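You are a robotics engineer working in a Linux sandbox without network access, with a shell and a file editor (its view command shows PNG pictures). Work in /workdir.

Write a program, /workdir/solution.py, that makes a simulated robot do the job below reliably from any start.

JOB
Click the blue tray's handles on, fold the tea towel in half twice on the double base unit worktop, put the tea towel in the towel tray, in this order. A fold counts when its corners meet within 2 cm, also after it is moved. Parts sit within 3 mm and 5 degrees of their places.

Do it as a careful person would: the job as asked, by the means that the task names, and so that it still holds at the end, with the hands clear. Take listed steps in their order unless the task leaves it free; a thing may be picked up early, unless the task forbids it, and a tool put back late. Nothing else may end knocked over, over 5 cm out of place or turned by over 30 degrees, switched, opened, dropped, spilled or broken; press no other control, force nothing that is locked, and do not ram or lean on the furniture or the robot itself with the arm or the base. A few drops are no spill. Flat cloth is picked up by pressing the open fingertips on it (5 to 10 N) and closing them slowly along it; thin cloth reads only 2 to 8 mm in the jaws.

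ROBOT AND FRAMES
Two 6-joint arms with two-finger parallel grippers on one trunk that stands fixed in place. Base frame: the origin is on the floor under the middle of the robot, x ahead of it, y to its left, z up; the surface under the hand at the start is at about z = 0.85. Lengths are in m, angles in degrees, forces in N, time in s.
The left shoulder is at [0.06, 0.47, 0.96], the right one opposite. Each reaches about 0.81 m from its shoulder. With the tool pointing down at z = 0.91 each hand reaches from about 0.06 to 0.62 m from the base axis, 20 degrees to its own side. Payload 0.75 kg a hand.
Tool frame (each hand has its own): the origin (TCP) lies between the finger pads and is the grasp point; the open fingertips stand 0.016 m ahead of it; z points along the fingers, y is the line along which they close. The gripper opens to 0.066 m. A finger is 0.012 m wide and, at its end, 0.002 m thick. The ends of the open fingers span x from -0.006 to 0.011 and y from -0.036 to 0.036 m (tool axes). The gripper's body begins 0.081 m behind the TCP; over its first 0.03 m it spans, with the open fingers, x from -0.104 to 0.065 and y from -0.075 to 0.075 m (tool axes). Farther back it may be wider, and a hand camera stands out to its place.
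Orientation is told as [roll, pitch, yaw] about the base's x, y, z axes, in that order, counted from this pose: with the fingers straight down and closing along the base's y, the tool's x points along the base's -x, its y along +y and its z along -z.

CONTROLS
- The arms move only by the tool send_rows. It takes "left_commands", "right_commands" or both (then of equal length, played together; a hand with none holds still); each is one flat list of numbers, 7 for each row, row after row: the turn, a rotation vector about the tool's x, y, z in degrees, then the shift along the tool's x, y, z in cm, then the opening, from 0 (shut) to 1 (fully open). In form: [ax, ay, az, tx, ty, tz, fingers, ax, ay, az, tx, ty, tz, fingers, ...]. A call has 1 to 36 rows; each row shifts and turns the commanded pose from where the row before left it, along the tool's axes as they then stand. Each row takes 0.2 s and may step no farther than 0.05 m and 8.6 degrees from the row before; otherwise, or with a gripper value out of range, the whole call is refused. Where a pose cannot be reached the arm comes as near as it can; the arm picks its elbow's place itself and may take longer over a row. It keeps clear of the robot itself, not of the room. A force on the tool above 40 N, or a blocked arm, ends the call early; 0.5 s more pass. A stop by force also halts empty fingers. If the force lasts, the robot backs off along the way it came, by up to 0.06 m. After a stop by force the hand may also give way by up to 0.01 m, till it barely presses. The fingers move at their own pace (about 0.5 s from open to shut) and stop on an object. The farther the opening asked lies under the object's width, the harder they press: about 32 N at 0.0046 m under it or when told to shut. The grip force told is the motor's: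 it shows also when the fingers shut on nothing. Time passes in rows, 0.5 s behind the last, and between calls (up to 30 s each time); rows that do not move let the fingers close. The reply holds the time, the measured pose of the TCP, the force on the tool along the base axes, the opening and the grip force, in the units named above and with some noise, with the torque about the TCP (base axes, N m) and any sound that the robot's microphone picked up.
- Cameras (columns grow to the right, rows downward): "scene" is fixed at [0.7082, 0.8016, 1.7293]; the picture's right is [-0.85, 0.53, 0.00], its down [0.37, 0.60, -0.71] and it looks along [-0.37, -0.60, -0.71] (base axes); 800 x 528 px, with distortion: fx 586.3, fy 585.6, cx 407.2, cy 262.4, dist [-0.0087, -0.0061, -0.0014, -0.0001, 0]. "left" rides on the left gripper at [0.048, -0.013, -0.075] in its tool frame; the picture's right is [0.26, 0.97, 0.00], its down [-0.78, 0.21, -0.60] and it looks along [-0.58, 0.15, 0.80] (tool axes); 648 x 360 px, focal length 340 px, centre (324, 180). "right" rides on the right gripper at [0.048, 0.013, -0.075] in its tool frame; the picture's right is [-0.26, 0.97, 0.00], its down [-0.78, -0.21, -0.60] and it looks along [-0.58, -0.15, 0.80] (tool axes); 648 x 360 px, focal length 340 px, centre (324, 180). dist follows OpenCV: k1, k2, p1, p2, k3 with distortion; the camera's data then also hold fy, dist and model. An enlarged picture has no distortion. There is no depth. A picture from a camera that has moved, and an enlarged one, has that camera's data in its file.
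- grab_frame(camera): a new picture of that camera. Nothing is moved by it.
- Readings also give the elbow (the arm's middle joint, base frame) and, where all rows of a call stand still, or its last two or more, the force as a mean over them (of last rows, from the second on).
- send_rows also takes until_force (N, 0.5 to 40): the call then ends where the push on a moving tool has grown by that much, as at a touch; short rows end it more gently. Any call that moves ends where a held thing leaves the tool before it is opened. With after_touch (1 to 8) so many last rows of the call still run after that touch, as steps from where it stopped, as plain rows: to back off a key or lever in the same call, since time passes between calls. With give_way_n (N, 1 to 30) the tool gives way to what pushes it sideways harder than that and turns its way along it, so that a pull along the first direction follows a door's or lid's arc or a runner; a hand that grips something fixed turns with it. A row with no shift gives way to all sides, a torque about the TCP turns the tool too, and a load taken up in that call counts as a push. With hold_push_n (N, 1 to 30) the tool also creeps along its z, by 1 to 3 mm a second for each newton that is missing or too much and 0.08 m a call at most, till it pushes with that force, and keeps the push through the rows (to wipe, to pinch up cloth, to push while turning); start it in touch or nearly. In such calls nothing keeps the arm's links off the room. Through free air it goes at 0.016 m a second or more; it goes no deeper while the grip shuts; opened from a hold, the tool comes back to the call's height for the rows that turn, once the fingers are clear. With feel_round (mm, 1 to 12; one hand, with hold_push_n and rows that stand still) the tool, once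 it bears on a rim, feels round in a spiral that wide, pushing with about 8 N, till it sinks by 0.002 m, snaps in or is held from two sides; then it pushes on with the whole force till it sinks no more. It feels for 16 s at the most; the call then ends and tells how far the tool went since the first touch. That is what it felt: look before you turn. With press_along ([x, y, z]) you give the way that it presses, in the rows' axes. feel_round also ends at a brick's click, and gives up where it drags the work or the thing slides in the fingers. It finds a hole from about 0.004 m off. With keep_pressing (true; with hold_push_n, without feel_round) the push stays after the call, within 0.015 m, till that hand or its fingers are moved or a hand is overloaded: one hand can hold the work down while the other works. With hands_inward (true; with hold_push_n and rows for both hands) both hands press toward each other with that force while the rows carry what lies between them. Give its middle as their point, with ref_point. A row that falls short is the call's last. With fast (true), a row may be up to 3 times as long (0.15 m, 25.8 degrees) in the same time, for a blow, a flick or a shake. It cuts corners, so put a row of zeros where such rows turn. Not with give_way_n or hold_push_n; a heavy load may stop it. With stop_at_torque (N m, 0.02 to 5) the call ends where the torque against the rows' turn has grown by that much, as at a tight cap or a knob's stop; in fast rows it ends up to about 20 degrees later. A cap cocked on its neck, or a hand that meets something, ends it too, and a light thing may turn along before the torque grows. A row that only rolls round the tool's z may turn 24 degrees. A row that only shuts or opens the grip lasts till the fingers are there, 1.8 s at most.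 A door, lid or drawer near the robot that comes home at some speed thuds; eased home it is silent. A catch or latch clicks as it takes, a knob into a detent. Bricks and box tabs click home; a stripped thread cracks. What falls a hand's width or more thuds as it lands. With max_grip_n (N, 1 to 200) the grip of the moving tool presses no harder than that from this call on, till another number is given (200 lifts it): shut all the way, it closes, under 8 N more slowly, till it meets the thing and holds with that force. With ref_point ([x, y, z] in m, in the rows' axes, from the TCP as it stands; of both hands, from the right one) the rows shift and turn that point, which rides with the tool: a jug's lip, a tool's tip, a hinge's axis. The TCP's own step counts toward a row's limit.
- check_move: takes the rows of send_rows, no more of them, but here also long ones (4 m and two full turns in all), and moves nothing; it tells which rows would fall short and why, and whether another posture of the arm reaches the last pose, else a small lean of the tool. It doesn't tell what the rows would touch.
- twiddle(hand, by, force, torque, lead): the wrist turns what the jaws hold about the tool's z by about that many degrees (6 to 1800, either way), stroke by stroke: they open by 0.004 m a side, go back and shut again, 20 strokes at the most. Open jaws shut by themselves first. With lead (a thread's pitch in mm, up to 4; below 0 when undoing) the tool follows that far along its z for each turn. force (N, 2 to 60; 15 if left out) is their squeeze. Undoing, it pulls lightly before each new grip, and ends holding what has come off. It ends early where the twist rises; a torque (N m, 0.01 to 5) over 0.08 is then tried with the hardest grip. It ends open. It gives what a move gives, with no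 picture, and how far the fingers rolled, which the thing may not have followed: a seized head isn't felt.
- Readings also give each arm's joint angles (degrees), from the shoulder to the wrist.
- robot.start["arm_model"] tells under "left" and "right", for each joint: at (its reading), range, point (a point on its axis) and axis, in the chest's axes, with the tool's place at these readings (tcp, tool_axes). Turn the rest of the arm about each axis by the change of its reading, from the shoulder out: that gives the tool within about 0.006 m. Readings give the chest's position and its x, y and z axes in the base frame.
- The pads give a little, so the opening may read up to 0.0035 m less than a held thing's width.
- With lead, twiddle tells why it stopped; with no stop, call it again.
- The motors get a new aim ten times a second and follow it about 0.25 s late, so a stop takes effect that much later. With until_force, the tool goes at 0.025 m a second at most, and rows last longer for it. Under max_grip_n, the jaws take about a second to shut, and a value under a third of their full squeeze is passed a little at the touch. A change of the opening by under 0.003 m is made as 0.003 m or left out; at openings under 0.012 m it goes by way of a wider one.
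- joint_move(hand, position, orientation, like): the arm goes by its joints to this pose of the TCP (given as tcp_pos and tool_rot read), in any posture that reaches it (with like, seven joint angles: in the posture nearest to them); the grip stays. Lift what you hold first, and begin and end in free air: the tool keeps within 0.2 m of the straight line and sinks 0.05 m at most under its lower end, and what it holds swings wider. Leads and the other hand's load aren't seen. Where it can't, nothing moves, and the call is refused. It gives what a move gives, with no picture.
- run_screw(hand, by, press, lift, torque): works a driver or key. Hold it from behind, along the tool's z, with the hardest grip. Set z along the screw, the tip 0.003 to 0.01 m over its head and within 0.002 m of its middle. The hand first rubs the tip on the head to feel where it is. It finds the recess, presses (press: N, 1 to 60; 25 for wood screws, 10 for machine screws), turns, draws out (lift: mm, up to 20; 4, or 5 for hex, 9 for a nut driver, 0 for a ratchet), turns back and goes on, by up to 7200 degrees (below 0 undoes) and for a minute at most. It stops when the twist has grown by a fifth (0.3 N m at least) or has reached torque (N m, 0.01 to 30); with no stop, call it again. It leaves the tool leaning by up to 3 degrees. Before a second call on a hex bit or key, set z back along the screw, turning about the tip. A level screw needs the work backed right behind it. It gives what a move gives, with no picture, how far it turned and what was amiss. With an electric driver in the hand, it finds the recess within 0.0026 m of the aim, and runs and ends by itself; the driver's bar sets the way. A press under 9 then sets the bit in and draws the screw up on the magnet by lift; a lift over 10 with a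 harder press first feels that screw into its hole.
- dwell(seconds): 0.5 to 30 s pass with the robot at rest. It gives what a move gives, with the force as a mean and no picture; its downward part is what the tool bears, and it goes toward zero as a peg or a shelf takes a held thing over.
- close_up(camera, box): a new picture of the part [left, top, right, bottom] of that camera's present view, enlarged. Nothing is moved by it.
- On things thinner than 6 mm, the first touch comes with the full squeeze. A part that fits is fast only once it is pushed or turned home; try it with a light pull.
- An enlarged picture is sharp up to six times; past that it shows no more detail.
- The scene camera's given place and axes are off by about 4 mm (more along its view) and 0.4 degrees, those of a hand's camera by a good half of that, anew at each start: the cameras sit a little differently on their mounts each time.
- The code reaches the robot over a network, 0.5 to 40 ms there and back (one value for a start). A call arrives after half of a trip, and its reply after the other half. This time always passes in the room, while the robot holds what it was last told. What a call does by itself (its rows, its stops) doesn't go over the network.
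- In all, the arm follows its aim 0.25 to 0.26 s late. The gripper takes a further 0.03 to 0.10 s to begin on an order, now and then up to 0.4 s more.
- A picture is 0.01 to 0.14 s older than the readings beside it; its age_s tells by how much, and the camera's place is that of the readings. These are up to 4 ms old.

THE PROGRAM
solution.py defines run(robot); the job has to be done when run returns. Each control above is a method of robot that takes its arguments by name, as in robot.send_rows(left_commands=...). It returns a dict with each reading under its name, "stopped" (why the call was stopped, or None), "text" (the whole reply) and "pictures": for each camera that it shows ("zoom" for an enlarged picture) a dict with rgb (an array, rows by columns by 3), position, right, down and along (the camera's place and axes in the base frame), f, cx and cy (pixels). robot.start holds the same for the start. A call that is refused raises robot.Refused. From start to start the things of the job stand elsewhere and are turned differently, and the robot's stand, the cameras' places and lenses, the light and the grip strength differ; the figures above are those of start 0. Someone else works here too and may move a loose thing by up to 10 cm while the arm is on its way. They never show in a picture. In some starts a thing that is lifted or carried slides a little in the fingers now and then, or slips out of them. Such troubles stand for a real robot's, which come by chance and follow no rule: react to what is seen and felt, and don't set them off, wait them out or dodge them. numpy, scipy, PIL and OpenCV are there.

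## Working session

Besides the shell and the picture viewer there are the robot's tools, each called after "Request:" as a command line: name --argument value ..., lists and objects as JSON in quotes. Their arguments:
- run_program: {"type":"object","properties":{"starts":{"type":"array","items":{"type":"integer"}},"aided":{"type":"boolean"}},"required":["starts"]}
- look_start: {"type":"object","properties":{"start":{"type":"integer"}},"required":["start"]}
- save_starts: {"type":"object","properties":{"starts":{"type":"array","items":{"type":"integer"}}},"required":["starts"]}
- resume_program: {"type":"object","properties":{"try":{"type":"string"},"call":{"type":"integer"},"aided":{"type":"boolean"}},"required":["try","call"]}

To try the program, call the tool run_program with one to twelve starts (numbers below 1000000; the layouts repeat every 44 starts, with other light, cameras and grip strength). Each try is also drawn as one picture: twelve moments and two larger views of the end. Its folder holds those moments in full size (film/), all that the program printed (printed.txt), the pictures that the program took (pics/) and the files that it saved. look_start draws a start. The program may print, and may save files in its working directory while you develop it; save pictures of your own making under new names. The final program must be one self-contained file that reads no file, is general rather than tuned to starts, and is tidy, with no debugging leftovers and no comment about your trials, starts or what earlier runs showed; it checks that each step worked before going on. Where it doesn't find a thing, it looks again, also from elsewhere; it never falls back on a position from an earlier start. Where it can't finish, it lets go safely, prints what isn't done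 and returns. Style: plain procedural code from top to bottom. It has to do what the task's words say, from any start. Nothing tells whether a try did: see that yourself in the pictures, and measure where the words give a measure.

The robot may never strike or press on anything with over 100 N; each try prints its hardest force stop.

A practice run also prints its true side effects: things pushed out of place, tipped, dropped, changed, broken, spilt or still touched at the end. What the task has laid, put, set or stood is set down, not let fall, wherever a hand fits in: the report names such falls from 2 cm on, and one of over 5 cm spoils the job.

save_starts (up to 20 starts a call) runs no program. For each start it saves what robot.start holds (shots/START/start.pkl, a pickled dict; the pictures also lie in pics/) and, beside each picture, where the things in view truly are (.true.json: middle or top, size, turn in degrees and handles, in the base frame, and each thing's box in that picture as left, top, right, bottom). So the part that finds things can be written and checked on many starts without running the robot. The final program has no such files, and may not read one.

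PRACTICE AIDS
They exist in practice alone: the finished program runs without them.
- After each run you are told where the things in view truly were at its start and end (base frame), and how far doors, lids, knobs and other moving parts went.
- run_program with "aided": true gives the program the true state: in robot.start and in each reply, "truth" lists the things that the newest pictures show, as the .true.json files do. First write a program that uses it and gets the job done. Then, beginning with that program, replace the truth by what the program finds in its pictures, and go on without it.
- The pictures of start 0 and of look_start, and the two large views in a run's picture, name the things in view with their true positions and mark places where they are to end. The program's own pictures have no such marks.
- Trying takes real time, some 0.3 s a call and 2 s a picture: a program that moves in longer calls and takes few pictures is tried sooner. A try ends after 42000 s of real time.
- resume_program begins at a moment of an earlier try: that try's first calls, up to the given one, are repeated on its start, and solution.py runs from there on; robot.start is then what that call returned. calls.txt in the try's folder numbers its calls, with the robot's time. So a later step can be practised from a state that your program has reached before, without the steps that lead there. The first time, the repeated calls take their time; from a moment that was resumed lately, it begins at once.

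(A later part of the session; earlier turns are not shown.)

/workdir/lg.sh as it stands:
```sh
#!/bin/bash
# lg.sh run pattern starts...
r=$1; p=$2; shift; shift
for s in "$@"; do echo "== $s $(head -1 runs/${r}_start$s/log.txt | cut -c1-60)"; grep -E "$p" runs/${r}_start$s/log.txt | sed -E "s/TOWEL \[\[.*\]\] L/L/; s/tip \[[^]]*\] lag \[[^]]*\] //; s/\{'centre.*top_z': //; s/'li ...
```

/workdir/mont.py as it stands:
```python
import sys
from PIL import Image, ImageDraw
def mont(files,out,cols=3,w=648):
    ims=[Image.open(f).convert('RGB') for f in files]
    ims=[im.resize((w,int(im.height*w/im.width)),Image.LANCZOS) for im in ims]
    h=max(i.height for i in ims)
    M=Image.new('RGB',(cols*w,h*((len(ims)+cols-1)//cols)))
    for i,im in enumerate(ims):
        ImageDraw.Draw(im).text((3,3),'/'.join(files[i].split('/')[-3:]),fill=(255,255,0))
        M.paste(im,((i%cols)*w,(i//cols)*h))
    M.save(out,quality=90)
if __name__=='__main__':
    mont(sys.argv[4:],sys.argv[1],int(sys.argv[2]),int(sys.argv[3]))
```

Request:
run_program --starts '[0,47,109,132,179,241]' --aided true

```text
start 0: the program ran to its end; ended at 97 s after 61 calls; force stops 0; side effects: none; picture: runs/017_start0/film.png
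truly, at the start (base frame, m): towel tray middle [0.385, -0.274, 0.876], turned -87.0 degrees; tray handle middle [0.372, -0.219, 0.877], turned -91.0 degrees; tray handle middle [0.377, -0.309, 0.877], turned -83.0 degrees; tea towel middle [0.467, 0.098, 0.851], its own corners [[0.305, 0.292, 0.855], [0.31, -0.071, 0.854], [0.611, -0.084, 0.852], [0.606, 0.28, 0.851]], 100% lying open; double base unit worktop top [0.598, 0.235, 0.85], turned -90.0 degrees; cloth tray top [0.385, -0.274, 0.854], turned -87.0 degrees; kettle switch middle [0.6, -0.319, 0.888], turned to 0.0 degrees (shut 0.0, open 14.0); mug middle [0.59, -0.49, 0.897], turned -120.0 degrees; kettle lid middle [0.709, -0.303, 1.065], turned to -0.0 degrees (shut 0.0, open 82.0); electric kettle middle [0.699, -0.33, 0.964], turned -110.0 degrees; kettle base middle [0.71, -0.3, 0.861], turned -110.0 degrees; tumbler middle [0.62, -0.65, 0.896], turned -90.0 degrees
truly, at the end (base frame, m): towel tray middle [0.384, -0.274, 0.876], turned -87.0 degrees; tray handle middle [0.371, -0.22, 0.877], turned -91.0 degrees; tray handle middle [0.376, -0.309, 0.877], turned -83.0 degrees; tea towel middle [0.358, 0.067, 0.857], its own corners [[0.268, 0.147, 0.851], [0.272, 0.11, 0.853], [0.255, 0.115, 0.852], [0.256, 0.059, 0.851]], 27% lying open; double base unit worktop top [0.598, 0.235, 0.85], turned -90.0 degrees; cloth tray top [0.384, -0.274, 0.854], turned -87.0 degrees; steel mixing bowl middle [0.43, 0.44, 0.912], turned -90.0 degrees; kettle switch middle [0.6, -0.319, 0.888], turned to 0.0 degrees (shut 0.0, open 14.0); kettle lid middle [0.709, -0.303, 1.065], turned to -0.0 degrees (shut 0.0, open 82.0); mug middle [0.59, -0.49, 0.897], turned -120.0 degrees
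truly, parts that move: kettle switch turns from 0 (shut) to 14 (open) degrees: 0 at the start, 0 to 0 on the way, 0 at the end; kettle lid turns from 0 (shut) to 82 (open) degrees: -0 at the start, -0 to -0 on the way, -0 at the end; food waste caddy lid turns from 0 (shut) to 108 (open) degrees: -0 at the start, -0 to -0 on the way, -0 at the end; left double base unit door turns from 0 (shut) to 108 (open) degrees: 0 at the start, 0 to 0 on the way, 0 at the end; food waste caddy handle turns from -94 (shut) to 94 (open) degrees: -94 at the start, -94 to -94 on the way, -94 at the end

start 47: the program ran to its end; ended at 73 s after 61 calls; force stops 0; side effects: none; picture: runs/017_start47/film.png
truly, at the start (base frame, m): towel tray middle [0.404, -0.266, 0.876], turned -91.0 degrees; tray handle middle [0.395, -0.211, 0.877], turned -95.0 degrees; tray handle middle [0.393, -0.301, 0.877], turned -87.0 degrees; tea towel middle [0.469, 0.101, 0.851], its own corners [[0.287, 0.276, 0.855], [0.333, -0.085, 0.854], [0.632, -0.064, 0.852], [0.587, 0.297, 0.851]], 100% lying open; double base unit worktop top [0.598, 0.235, 0.85], turned -90.0 degrees; cloth tray top [0.404, -0.266, 0.854], turned -91.0 degrees; kettle switch middle [0.6, -0.319, 0.888], turned to 0.0 degrees (shut 0.0, open 14.0); mug middle [0.59, -0.49, 0.897], turned -120.0 degrees; electric kettle middle [0.699, -0.33, 0.964], turned -110.0 degrees; kettle base middle [0.71, -0.3, 0.861], turned -110.0 degrees; top drawer middle [0.528, -0.425, 0.726], slid to 0.0 (shut 0.0, open 0.565); steel mixing bowl middle [0.43, 0.44, 0.912], turned -90.0 degrees
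truly, at the end (base frame, m): towel tray middle [0.404, -0.266, 0.876], turned -91.0 degrees; tray handle middle [0.395, -0.211, 0.877], turned -95.0 degrees; tray handle middle [0.393, -0.301, 0.877], turned -87.0 degrees; tea towel middle [0.383, 0.052, 0.858], its own corners [[0.287, 0.112, 0.859], [0.29, 0.084, 0.858], [0.282, 0.091, 0.856], [0.29, 0.064, 0.851]], 26% lying open; double base unit worktop top [0.598, 0.235, 0.85], turned -90.0 degrees; cloth tray top [0.404, -0.266, 0.854], turned -91.0 degrees; steel mixing bowl middle [0.43, 0.44, 0.912], turned -90.0 degrees; kettle switch middle [0.6, -0.319, 0.888], turned to 0.0 degrees (shut 0.0, open 14.0); kettle lid middle [0.709, -0.304, 1.065], turned to -0.0 degrees (shut 0.0, open 82.0); mug middle [0.59, -0.49, 0.897], turned -120.0 degrees; electric kettle middle [0.699, -0.33, 0.964], turned -110.0 degrees
truly, parts that move: kettle switch turns from 0 (shut) to 14 (open) degrees: 0 at the start, 0 to 0 on the way, 0 at the end; top drawer slides from 0 (shut) to 565 (open) mm: 0 at the start, 0 to 0 on the way, 0 at the end; right double base unit door turns from 0 (shut) to 108 (open) degrees: 0 at the start, 0 to 0 on the way, 0 at the end; left double base unit door turns from 0 (shut) to 108 (open) degrees: 0 at the start, 0 to 0 on the way, 0 at the end; food waste caddy lid turns from 0 (shut) to 108 (open) degrees: -0 at the start, -0 to -0 on the way, -0 at the end; food waste caddy handle turns from -94 (shut) to 94 (open) degrees: -94 at the start, -94 to -94 on the way, -94 at the end; kettle lid turns from 0 (shut) to 82 (open) degrees: -0 at the start, -0 to -0 on the way, -0 at the end

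start 109: the program ran to its end; ended at 76 s after 61 calls; force stops 0; side effects: none; picture: runs/017_start109/film.png
truly, at the start (base frame, m): towel tray middle [0.382, -0.345, 0.876], turned -93.0 degrees; tray handle middle [0.375, -0.289, 0.877], turned -97.0 degrees; tray handle middle [0.37, -0.379, 0.877], turned -89.0 degrees; tea towel middle [0.445, 0.045, 0.851], its own corners [[0.285, 0.24, 0.855], [0.287, -0.123, 0.854], [0.586, -0.138, 0.852], [0.586, 0.225, 0.851]], 100% lying open; double base unit worktop top [0.598, 0.185, 0.85], turned -90.0 degrees; cloth tray top [0.382, -0.345, 0.854], turned -93.0 degrees; steel mixing bowl middle [0.43, 0.39, 0.912], turned -90.0 degrees; food waste caddy lid middle [0.729, 0.38, 1.045], turned to -0.0 degrees (shut 0.0, open 108.0); food waste caddy middle [0.73, 0.38, 0.944], turned -90.0 degrees; food waste caddy handle middle [0.824, 0.38, 1.003], turned to -94.0 degrees (shut -94.0, open 94.0)
truly, at the end (base frame, m): towel tray middle [0.382, -0.345, 0.876], turned -93.0 degrees; tray handle middle [0.375, -0.289, 0.877], turned -97.0 degrees; tray handle middle [0.37, -0.379, 0.877], turned -89.0 degrees; tea towel middle [0.371, 0.073, 0.858], its own corners [[0.258, 0.121, 0.851], [0.311, 0.091, 0.853], [0.372, 0.013, 0.866], [0.309, 0.067, 0.851]], 26% lying open; double base unit worktop top [0.598, 0.185, 0.85], turned -90.0 degrees; cloth tray top [0.382, -0.345, 0.854], turned -93.0 degrees; steel mixing bowl middle [0.43, 0.39, 0.912], turned -90.0 degrees; kettle switch middle [0.6, -0.369, 0.888], turned to 0.0 degrees (shut 0.0, open 14.0)
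truly, parts that move: food waste caddy lid turns from 0 (shut) to 108 (open) degrees: -0 at the start, -0 to -0 on the way, -0 at the end; food waste caddy handle turns from -94 (shut) to 94 (open) degrees: -94 at the start, -94 to -94 on the way, -94 at the end; kettle switch turns from 0 (shut) to 14 (open) degrees: 0 at the start, 0 to 0 on the way, 0 at the end; right double base unit door turns from 0 (shut) to 108 (open) degrees: 0 at the start, 0 to 0 on the way, 0 at the end; left double base unit door turns from 0 (shut) to 108 (open) degrees: 0 at the start, 0 to 0 on the way, 0 at the end; top drawer slides from 0 (shut) to 565 (open) mm: 0 at the start, 0 to 0 on the way, 0 at the end

start 132: the program ran to its end; ended at 63 s after 56 calls; force stops 0; side effects: none; picture: runs/017_start132/film.png
truly, at the start (base frame, m): towel tray middle [0.385, -0.274, 0.876], turned -87.0 degrees; tray handle middle [0.372, -0.22, 0.877], turned -91.0 degrees; tray handle middle [0.377, -0.309, 0.877], turned -83.0 degrees; tea towel middle [0.467, 0.098, 0.851], its own corners [[0.305, 0.292, 0.855], [0.31, -0.071, 0.854], [0.611, -0.084, 0.852], [0.606, 0.28, 0.851]], 100% lying open; double base unit worktop top [0.598, 0.235, 0.85], turned -90.0 degrees; cloth tray top [0.385, -0.274, 0.854], turned -87.0 degrees; kettle switch middle [0.6, -0.319, 0.888], turned to 0.0 degrees (shut 0.0, open 14.0)
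truly, at the end (base frame, m): towel tray middle [0.385, -0.274, 0.876], turned -87.0 degrees; tray handle middle [0.372, -0.22, 0.877], turned -91.0 degrees; tray handle middle [0.377, -0.309, 0.877], turned -83.0 degrees; tea towel middle [0.523, 0.013, 0.858], its own corners [[0.617, -0.095, 0.851], [0.517, -0.06, 0.855], [0.548, -0.057, 0.855], [0.608, -0.07, 0.851]], 27% lying open; double base unit worktop top [0.598, 0.235, 0.85], turned -90.0 degrees; cloth tray top [0.385, -0.274, 0.854], turned -87.0 degrees; steel mixing bowl middle [0.43, 0.44, 0.912], turned -90.0 degrees; kettle switch middle [0.6, -0.319, 0.888], turned to 0.0 degrees (shut 0.0, open 14.0); kettle lid middle [0.709, -0.304, 1.065], turned to -0.0 degrees (shut 0.0, open 82.0); mug middle [0.59, -0.49, 0.897], turned -120.0 degrees; electric kettle middle [0.699, -0.33, 0.964], turned -110.0 degrees
truly, parts that move: kettle switch turns from 0 (shut) to 14 (open) degrees: 0 at the start, 0 to 0 on the way, 0 at the end; food waste caddy lid turns from 0 (shut) to 108 (open) degrees: -0 at the start, -0 to -0 on the way, -0 at the end; left double base unit door turns from 0 (shut) to 108 (open) degrees: 0 at the start, 0 to 0 on the way, 0 at the end; top drawer slides from 0 (shut) to 565 (open) mm: 0 at the start, 0 to 0 on the way, 0 at the end; right double base unit door turns from 0 (shut) to 108 (open) degrees: 0 at the start, 0 to 0 on the way, 0 at the end; kettle lid turns from 0 (shut) to 82 (open) degrees: -0 at the start, -0 to -0 on the way, -0 at the end

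start 179: the program ran to its end; ended at 60 s after 56 calls; force stops 0; side effects: none; picture: runs/017_start179/film.png
truly, at the start (base frame, m): towel tray middle [0.404, -0.266, 0.876], turned -91.0 degrees; tray handle middle [0.395, -0.211, 0.877], turned -95.0 degrees; tray handle middle [0.393, -0.301, 0.877], turned -87.0 degrees; tea towel middle [0.469, 0.101, 0.851], its own corners [[0.287, 0.276, 0.855], [0.333, -0.085, 0.854], [0.632, -0.064, 0.852], [0.587, 0.297, 0.851]], 100% lying open; double base unit worktop top [0.598, 0.235, 0.85], turned -90.0 degrees; cloth tray top [0.404, -0.266, 0.854], turned -91.0 degrees; kettle switch middle [0.6, -0.319, 0.888], turned to 0.0 degrees (shut 0.0, open 14.0); kettle lid middle [0.709, -0.304, 1.065], turned to -0.0 degrees (shut 0.0, open 82.0); mug middle [0.59, -0.49, 0.897], turned -120.0 degrees; electric kettle middle [0.699, -0.33, 0.964], turned -110.0 degrees
truly, at the end (base frame, m): towel tray middle [0.404, -0.266, 0.876], turned -91.0 degrees; tray handle middle [0.395, -0.211, 0.877], turned -95.0 degrees; tray handle middle [0.393, -0.301, 0.877], turned -87.0 degrees; tea towel middle [0.5, -0.005, 0.856], its own corners [[0.61, -0.053, 0.853], [0.603, -0.033, 0.877], [0.609, -0.05, 0.868], [0.606, -0.022, 0.851]], 26% lying open; double base unit worktop top [0.598, 0.235, 0.85], turned -90.0 degrees; cloth tray top [0.404, -0.266, 0.854], turned -91.0 degrees; steel mixing bowl middle [0.43, 0.44, 0.912], turned -90.0 degrees; kettle switch middle [0.6, -0.319, 0.888], turned to 0.0 degrees (shut 0.0, open 14.0); kettle lid middle [0.709, -0.304, 1.065], turned to -0.0 degrees (shut 0.0, open 82.0); mug middle [0.59, -0.49, 0.897], turned -120.0 degrees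; electric kettle middle [0.699, -0.33, 0.964], turned -110.0 degrees
truly, parts that move: kettle switch turns from 0 (shut) to 14 (open) degrees: 0 at the start, 0 to 0 on the way, 0 at the end; kettle lid turns from 0 (shut) to 82 (open) degrees: -0 at the start, -0 to -0 on the way, -0 at the end; right double base unit door turns from 0 (shut) to 108 (open) degrees: 0 at the start, 0 to 0 on the way, 0 at the end; left double base unit door turns from 0 (shut) to 108 (open) degrees: 0 at the start, 0 to 0 on the way, 0 at the end; top drawer slides from 0 (shut) to 565 (open) mm: 0 at the start, 0 to 0 on the way, 0 at the end; food waste caddy lid turns from 0 (shut) to 108 (open) degrees: -0 at the start, -0 to -0 on the way, -0 at the end; food waste caddy handle turns from -94 (shut) to 94 (open) degrees: -94 at the start, -94 to -94 on the way, -94 at the end

start 241: the program ran to its end; ended at 70 s after 55 calls; force stops 0; side effects: none; picture: runs/017_start241/film.png
truly, at the start (base frame, m): towel tray middle [0.382, -0.345, 0.876], turned -93.0 degrees; tray handle middle [0.375, -0.289, 0.877], turned -97.0 degrees; tray handle middle [0.37, -0.379, 0.877], turned -89.0 degrees; tea towel middle [0.445, 0.045, 0.851], its own corners [[0.285, 0.24, 0.855], [0.287, -0.123, 0.854], [0.586, -0.138, 0.852], [0.586, 0.225, 0.851]], 100% lying open; double base unit worktop top [0.598, 0.185, 0.85], turned -90.0 degrees; cloth tray top [0.382, -0.345, 0.854], turned -93.0 degrees; steel mixing bowl middle [0.43, 0.39, 0.912], turned -90.0 degrees; kettle switch middle [0.6, -0.369, 0.888], turned to 0.0 degrees (shut 0.0, open 14.0); food waste caddy lid middle [0.729, 0.38, 1.045], turned to -0.0 degrees (shut 0.0, open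 108.0); mug middle [0.59, -0.54, 0.897], turned -120.0 degrees; food waste caddy middle [0.73, 0.38, 0.944], turned -90.0 degrees; electric kettle middle [0.699, -0.38, 0.964], turned -110.0 degrees; kettle base middle [0.71, -0.35, 0.861], turned -110.0 degrees; top drawer middle [0.528, -0.475, 0.726], slid to 0.0 (shut 0.0, open 0.565); food waste caddy handle middle [0.824, 0.38, 1.003], turned to -94.0 degrees (shut -94.0, open 94.0)
truly, at the end (base frame, m): towel tray middle [0.382, -0.345, 0.876], turned -93.0 degrees; tray handle middle [0.375, -0.289, 0.877], turned -97.0 degrees; tray handle middle [0.37, -0.379, 0.877], turned -89.0 degrees; tea towel middle [0.523, 0.009, 0.855], its own corners [[0.608, -0.072, 0.852], [0.602, -0.071, 0.857], [0.604, -0.08, 0.858], [0.606, -0.058, 0.851]], 28% lying open; double base unit worktop top [0.598, 0.185, 0.85], turned -90.0 degrees; cloth tray top [0.382, -0.345, 0.854], turned -93.0 degrees; steel mixing bowl middle [0.425, 0.392, 0.912], turned -64.0 degrees; kettle switch middle [0.6, -0.369, 0.888], turned to 0.0 degrees (shut 0.0, open 14.0); kettle lid middle [0.709, -0.354, 1.065], turned to -0.0 degrees (shut 0.0, open 82.0)
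truly, parts that move: kettle switch turns from 0 (shut) to 14 (open) degrees: 0 at the start, 0 to 0 on the way, 0 at the end; food waste caddy lid turns from 0 (shut) to 108 (open) degrees: -0 at the start, -0 to -0 on the way, -0 at the end; top drawer slides from 0 (shut) to 565 (open) mm: 0 at the start, 0 to 0 on the way, 0 at the end; food waste caddy handle turns from -94 (shut) to 94 (open) degrees: -94 at the start, -94 to -94 on the way, -94 at the end; right double base unit door turns from 0 (shut) to 108 (open) degrees: 0 at the start, 0 to 0 on the way, 0 at the end; left double base unit door turns from 0 (shut) to 108 (open) degrees: 0 at the start, 0 to 0 on the way, 0 at the end; kettle lid turns from 0 (shut) to 82 (open) degrees: -0 at the start, -0 to -0 on the way, -0 at the end
```

```bash
cd /workdir; W=170 ./lg.sh 017 "RES|shut" 0 47 109 132 179 241 | sed -E 's/ +/ /g; s/\[ /[/g; s/roll.* w / w /' | cut -c1-150; ls runs/017_start241/pics | grep png | tr '\n' ' '; python3 mont.py v/m.jpg 4 480 $(ls runs/017_start241/pics/*.png | grep -v 000_)
```

```text
== 0 0.0 PLEAT 0.008 0.042 3 0.046
13.0 shut left  w 0.0025 19.7 
13.0 shut right  w 0.0022 19.7 
53.1 RES1 left miss [-10, 7, 1] landing [0, -2, 3] hand [-1, 0, -2] low moved [1, 0, -1]
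53.1 RES1 right miss [26, 15, -1] landing [17, 5, 2] hand [1, 0, 1] low moved [0, 0, 0]
78.5 shut left  w 0.0027 20.1 
78.5 shut right  w 0.0 2.7 
96.8 RES2 max 89 [[5, 39, -1], [9, 2, 1], [-8, 7, 0], [-7, -49, -1]] miss [2, 10, 2] landing [16, 16, 3] low moved [12, 9, -1] low at [-59, 104, 0]
== 47 0.0 PLEAT 0.008 0.042 6 0.056
12.9 shut left  w 0.0023 16.5 
12.9 shut right  w 0.0022 16.6 
28.7 RES1 left miss [-11, 11, 1] landing [16, 2, 4] hand [-2, 1, -6] low moved [17, 4, 0]
28.7 RES1 right miss [8, 17, 3] landing [-10, 15, 5] hand [-2, -1, -2] low moved [-11, 5, 0]
54.5 shut left  w 0.0031 15.8 
54.5 shut right  w 0.0029 16.6 
73.0 RES2 max 49 [[0, 24, 3], [3, -4, 2], [-5, 3, 0], [3, -24, -5]] miss [-3, -1, 2] landing [18, 16, 7] low moved [19, 16, 0] low at [-39, 82, 0]
== 109 0.0 PLEAT 0.012 0.052 3 0.056
12.9 shut left  w 0.0024 20.5 
12.9 shut right  w 0.0024 20.2 
33.2 RES1 left miss [8, 9, 2] landing [13, -2, 4] hand [1, 0, -2] low moved [-2, 1, -1]
33.2 RES1 right miss [26, 11, 3] landing [27, 2, 5] hand [0, 0, 0] low moved [9, -2, 0]
57.9 shut left  w 0.0032 20.9 
57.9 shut right  w 0.0 15.5 
75.6 RES2 max 158 [[-54, 48, -4], [-2, 18, -2], [60, -60, 11], [-4, -6, -4]] miss [58, -42, 8] landing [68, -39, 9] low moved [9, 3, 0] low at [-34, 1
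== 132 0.0 EDGE 0.02 35 0 0.025
8.0 RES over [-24, -23] [-2, 2]
17.3 RESYNC right None [-0.0341 0.0051 -0.0163] 4.3 
17.3 shut1 left  w 0.0018 32.7 
17.3 shut1 right  w 0.0025 33.1 
22.6 RESYNC right None [0.0259 -0.0129 0.0265] 3.3 
28.3 RES1 left miss [23, 11, 0] landing [12, -4, 1] hand [1, 0, 1] low moved [-2, -7, 0]
28.3 RES1 right miss [24, 18, 0] landing [26, 5, 1] hand [7, -4, 5] low moved [1, -6, -1]
39.3 RES turned [2, -18] [1, -3] [11, -24, 0] [20, -23, 4]
49.0 RESYNC right None [-0.0344 0.0017 -0.026 ] 5.7 
50.7 shut2 left  w 0.002 33.7 
50.7 shut2 right  w 0.017 21.2 
52.5 RESYNC left stopped in row 4 (right hand): the held thing left the tool; the commanded pose is now the measured one [-0.1297 -0.0058 -0.1123] 23.
52.5 RESYNC right stopped in row 4 (right hand): the held thing left the tool; the commanded pose is now the measured one [-0.1028 -0.0193 -0.088 ] 27
62.6 RES2 max 106 [[44, -24, -2], [-55, 11, 2], [-24, 14, 2], [35, 1, -2]] miss [-80, 24, 4] hand [0, 1, 0] low moved [15, -10, 0]
== 179 0.0 EDGE 0.026 35 0 0.0
8.3 RES over [-30, -26] [-5, -9]
17.8 shut1 left  w 0.0031 29.2 
17.8 shut1 right  w 0.0017 33.2 
27.6 RES1 left miss [30, -4, 5] landing [3, -7, 6] hand [1, -1, -1] low moved [-17, 6, 0]
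27.6 RES1 right miss [-15, 2, 1] landing [3, -2, 3] hand [0, 0, -1] low moved [10, 6, 0]
38.2 RES turned [-20, -19] [-2, -5] [-2, -30, 5] [-1, 15, 3]
48.8 shut2 left  w 0.0 2.4 
48.8 shut2 right  w 0.0022 32.4 
59.6 RES2 max 33 [[3, -13, -9], [-4, 6, 15], [2, -11, 6], [-1, 18, -11]] miss [-2, -4, 21] hand [-3, 1, -3] low moved [11, 17, -2]
== 241 0.0 EDGE 0.02 45 -10 0.025
8.0 RES over [-22, -22] [-2, 3]
21.6 shut1 left  w 0.002 1.6 
21.6 shut1 right  w 0.0017 21.7 
32.0 RES1 left miss [16, -3, 1] landing [20, -14, 2] hand [1, 1, 0] low moved [13, -1, 0]
32.0 RES1 right miss [-5, 18, 1] landing [0, 5, 3] hand [0, 1, 0] low moved [-3, -1, 0]
42.2 RES turned [-13, -22] [2, -3] [0, -15, 1] [9, 8, 5]
51.7 RESYNC right stopped in row 10 (left hand): the held thing left the tool; the commanded pose is now the measured one [0.0059 -0.0012 0.0023] 0.7 
51.7 RESYNC left stopped in row 10 (left hand): the held thing left the tool; the commanded pose is now the measured one [-0.0229 -0.0006 -0.0166] 4.2
57.6 shut2 left  w 0.0034 4.9 
57.6 shut2 right  w 0.0024 22.2 
69.6 RES2 max 23 [[3, -2, -3], [-3, -1, 2], [-1, -10, 3], [1, 12, -4]] miss [-4, -10, 6] hand [-2, -1, -5] low moved [13, 2, 0]
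000_left.png 000_right.png 000_scene.png 006_zoom.png 009_zoom.png 012_left.png 013_right.png 016_left.png 017_right.png 020_left.png 021_right.png 022_zoom.png 024_zoom.png 028_zoom.png 032_zoom.png 038_zoom.png 041_zoom.png 045_right.png 046_left.png 050_right.png 051_left.png 054_right.png 055_left.png 056_zoom.png 058_zoom.png 062_zoom.png 066_zoom.png 
```

View /workdir/v/m.jpg

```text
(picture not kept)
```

```bash
cd /workdir; ls; echo; cat lib1.py
```

```text
cal1.py
cal2.py
dry.py
dry2.py
exp.py
exp016.py
exp2.py
exph.py
fr.py
ik.py
lay.py
lg.sh
lib0.py
lib1.py
mont.py
pics
rect.py
runs
shots
solution.py
start0
stiff.py
summ.py
v
vis.py

import numpy as np
from scipy.spatial.transform import Rotation as Rot

HANDS = ('left', 'right')
TOP = 0.85
UP = np.array([0., 0., 1.])
DOWN = np.diag([-1., 1., -1.])
TIP = np.array([0.005, 0., 0.016])
JAW = 0.066
SHOULDER = {'left': np.array([0.06, 0.47, 0.96]), 'right': np.array([0.06, -0.47, 0.96])}
REACH = 0.578
STIFF = np.array([200., 330., 250., 60., 80., 20.])
aim, opening, state = {}, {}, {}


def turn(axis, degrees):
    return Rot.from_rotvec(np.asarray(axis, float) * np.radians(degrees)).as_matrix()


def angle(A, B):
    return np.degrees(Rot.from_matrix(A.T @ B).magnitude())


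def lean(yaw, tilt):
    return turn(UP, yaw) @ turn([0, 1, 0], -tilt) @ DOWN


def rolled(R, degrees):
    axis = np.cross(R[:, 1], UP)
    return turn(axis / np.linalg.norm(axis), degrees) @ R


def pose(hand):
    R = Rot.from_euler('xyz', state[hand + '_tool_rot'], degrees=True).as_matrix() @ DOWN
    return np.array(state[hand + '_tcp_pos']), R


def tip(hand):
    p, R = pose(hand)
    return p + R @ TIP


def at_tip(point, R):
    return np.asarray(point, float) - R @ TIP, R


def stretch(hand, point, R):
    """How far the wrist is from its shoulder with the fingertips at this point."""
    return np.linalg.norm(point - 0.216 * R[:, 2] - SHOULDER[hand])


def reaching(hand, point, R):
    """The pose with the fingertips at the point, leaning outward as far as the arm's length asks."""
    axis = unit(np.cross(point - SHOULDER[hand], UP))
    for degrees in range(60):
        leaning = turn(axis, degrees) @ R
        if stretch(hand, point, leaning) < REACH:
            break
    return at_tip(point, leaning)


def upright(hand, point, yaw, least):
    """The axes with level jaws and the least tilt that reaches the point."""
    return next((lean(yaw, t) for t in range(least, 50) if stretch(hand, point + 0.03 * UP, lean(yaw, t)) < REACH), lean(yaw, 50))


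def begin(robot):
    state.update(robot.start)
    for hand in HANDS:
        aim[hand] = pose(hand)
        opening[hand] = min(1., state[hand + '_grip_width'] / JAW + 0.01)


def forward(hand, q):
    model = state['arm_model'][hand]
    R, t, joints = np.eye(3), np.zeros(3), []
    for a, p, q0, qi in zip(np.array(model['axis']), np.array(model['point']), model['at'], q):
        if a.any():
            a = a / np.linalg.norm(a)
            joints.append((R @ a, R @ p + t))
            Ri = turn(a, qi - q0)
            t, R = t + R @ (p - Ri @ p), R @ Ri
    P = R @ model['tcp'] + t
    J = np.array([np.r_[np.cross(a, P - p), a] for a, p in joints]).T
    return P + state['chest position'], R @ np.array(model['tool_axes']).T, J


def inverse(hand, p, R, q=None):
    q = np.array(state[hand + '_joint angles'] if q is None else q, float)
    limits = np.array(state['arm_model'][hand]['range'])
    for _ in range(60):
        P, Rq, J = forward(hand, q)
        e = np.r_[p - P, 0.2 * Rot.from_matrix(R @ Rq.T).as_rotvec()]
        if np.linalg.norm(e) < 2e-4:
            return q
        J[3:] *= 0.2
        dq = np.linalg.solve(J.T @ J + 1e-4 * np.eye(6), J.T @ e)
        q[[0, 1, 3, 4, 5, 6]] += np.degrees(dq * min(1, 0.3 / np.abs(dq).max()))
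        q = np.clip(q, limits[:, 0], limits[:, 1])
    return None


def pressed(hand, p, R, force):
    """The aim that makes the soft arm press straight down with this force at this pose."""
    J = forward(hand, state[hand + '_joint angles'])[2]
    give = (J / STIFF) @ J.T @ [0, 0, -force, 0, 0, 0]
    return p + give[:3], Rot.from_rotvec(give[3:]).as_matrix() @ R


def play(robot, paths, **options):
    """paths: for each hand one (place, axes, opening) a row."""
    count = max(len(path) for path in paths.values())
    for first in range(0, count, 36):
        rows = {}
        for hand, path in paths.items():
            rows[hand + '_commands'] = flat = []
            for i in range(first, min(count, first + 36)):
                p, R, g = path[min(i, len(path) - 1)]
                p0, R0 = aim[hand]
                flat += [float(v) for v in np.r_[Rot.from_matrix(R0.T @ R).as_rotvec(degrees=True), R0.T @ (p - p0) * 100, g]]
                aim[hand], opening[hand] = (np.array(p), R), g
        state.update(robot.send_rows(**rows, **options))
        short = 'out of reach' in state['text']
        record(paths)
        for hand in paths:
            p, R = pose(hand)
            if short or state['stopped'] or np.linalg.norm(p - aim[hand][0]) > 0.035 or angle(R, aim[hand][1]) > 4:
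                log('   RESYNC', hand, state['stopped'], np.round(p - aim[hand][0], 4), round(angle(R, aim[hand][1]), 1), extra())
                aim[hand] = p, R
        if state['stopped']:
            return False
    return True


def between(start, end, count):
    (p0, R0, g0), (p1, R1, g1) = start, end
    spin = Rot.from_matrix(R0.T @ R1).as_rotvec()
    return [(p0 + (p1 - p0) * s, R0 @ Rot.from_rotvec(spin * s).as_matrix(), g0 + (g1 - g0) * s) for s in np.arange(1, count + 1) / count]


def move(robot, *legs, step=0.04, rest=0, **options):
    """Each leg gives, by hand, (place, axes) or (place, axes, opening); the hands go together."""
    hands = [hand for hand in HANDS if any(hand in leg for leg in legs)]
    paths = {hand: [(*aim[hand], opening[hand])] for hand in hands}
    for leg in legs:
        ends = {hand: (*leg[hand], paths[hand][-1][2])[:3] if hand in leg else paths[hand][-1] for hand in hands}
        count = max(max(np.linalg.norm(ends[h][0] - paths[h][-1][0]) / step, angle(ends[h][1], paths[h][-1][1]) / 7.5, 1) for h in hands)
        for hand in hands:
            paths[hand] += between(paths[hand][-1], ends[hand], int(np.ceil(count - 1e-6)))
    return play(robot, {hand: path[1:] + path[-1:] * rest for hand, path in paths.items()}, **options)


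# ---- dev helpers
import os, re, pickle
LOGF = []
def log(*a):
    if not LOGF: LOGF.append(open('log.txt', 'w'))
    np.set_printoptions(precision=4, suppress=True, linewidth=200)
    print('%.1f' % state.get('time', 0), *a, file=LOGF[0], flush=True)
def extra(): return ' | '.join(l for l in state['text'].split('\n') if not l.startswith(('left_', 'right_', 'left joints', 'right joints', 'chest', 'time')))
def show(tag, hands=HANDS):
    for h in hands:
        log(tag, h, 'tip', tip(h), 'lag', np.round((aim[h][0] - pose(h)[0]) * 1000, 1), 'roll', round(np.degrees(np.arcsin(pose(h)[1][2, 1])), 2), 'F', state[h + '_contact_force'], 'T', state[h + '_ft_torque'], 'w', state[h + '_grip_width'], state[h + '_grip_force'], extra())
def variant(): return int(re.search(r'start(\d+)', os.getcwd()).group(1)) // 44
def truth(name): return [t for t in state['truth'] if t['name'] == name]
def proj(pic, P):
    d = np.asarray(P, float) - pic['position']; z = d @ pic['along']
    return np.stack([pic['cx'] + pic['f'] * (d @ pic['right']) / z, pic['cy'] + pic['f'] * (d @ pic['down']) / z], -1)
def snap(robot, tag, P, w=330):
    u, v = proj(robot.start['pictures']['scene'], P)
    u = np.clip(u, w / 2, 800 - w / 2); v = np.clip(v, w * .33, 528 - w * .33)
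    r = robot.close_up(camera='scene', box=[int(x) for x in (u - w / 2, v - w * .33, u + w / 2, v + w * .33)])
    state['truth'] = r['truth']
    t = truth('tea towel')
    if not t: log(tag, 'no towel'); return None
    c = np.array(t[0]['own_corners'])
    log(tag, 'TOWEL', c.tolist(), 'L', (c[3] - c[0]) * 1000, 'R', (c[2] - c[1]) * 1000, 'max %.0f' % (1000 * np.linalg.norm(c[:, None] - c, axis=2).max()), {k: v for k, v in t[0].items() if k not in ('name', 'corners', 'own_corners', 'box')})
    return c

REC = []
def record(paths):
    REC.append(({h: (aim[h], pose(h), state[h + '_joint angles'], state[h + '_contact_force'], state[h + '_ft_torque'], [r[:2] for r in paths[h][-3:]]) for h in paths}, state['time']))
    pickle.dump((state['arm_model'], state['chest position'], REC), open('rec.pkl', 'wb'))
```

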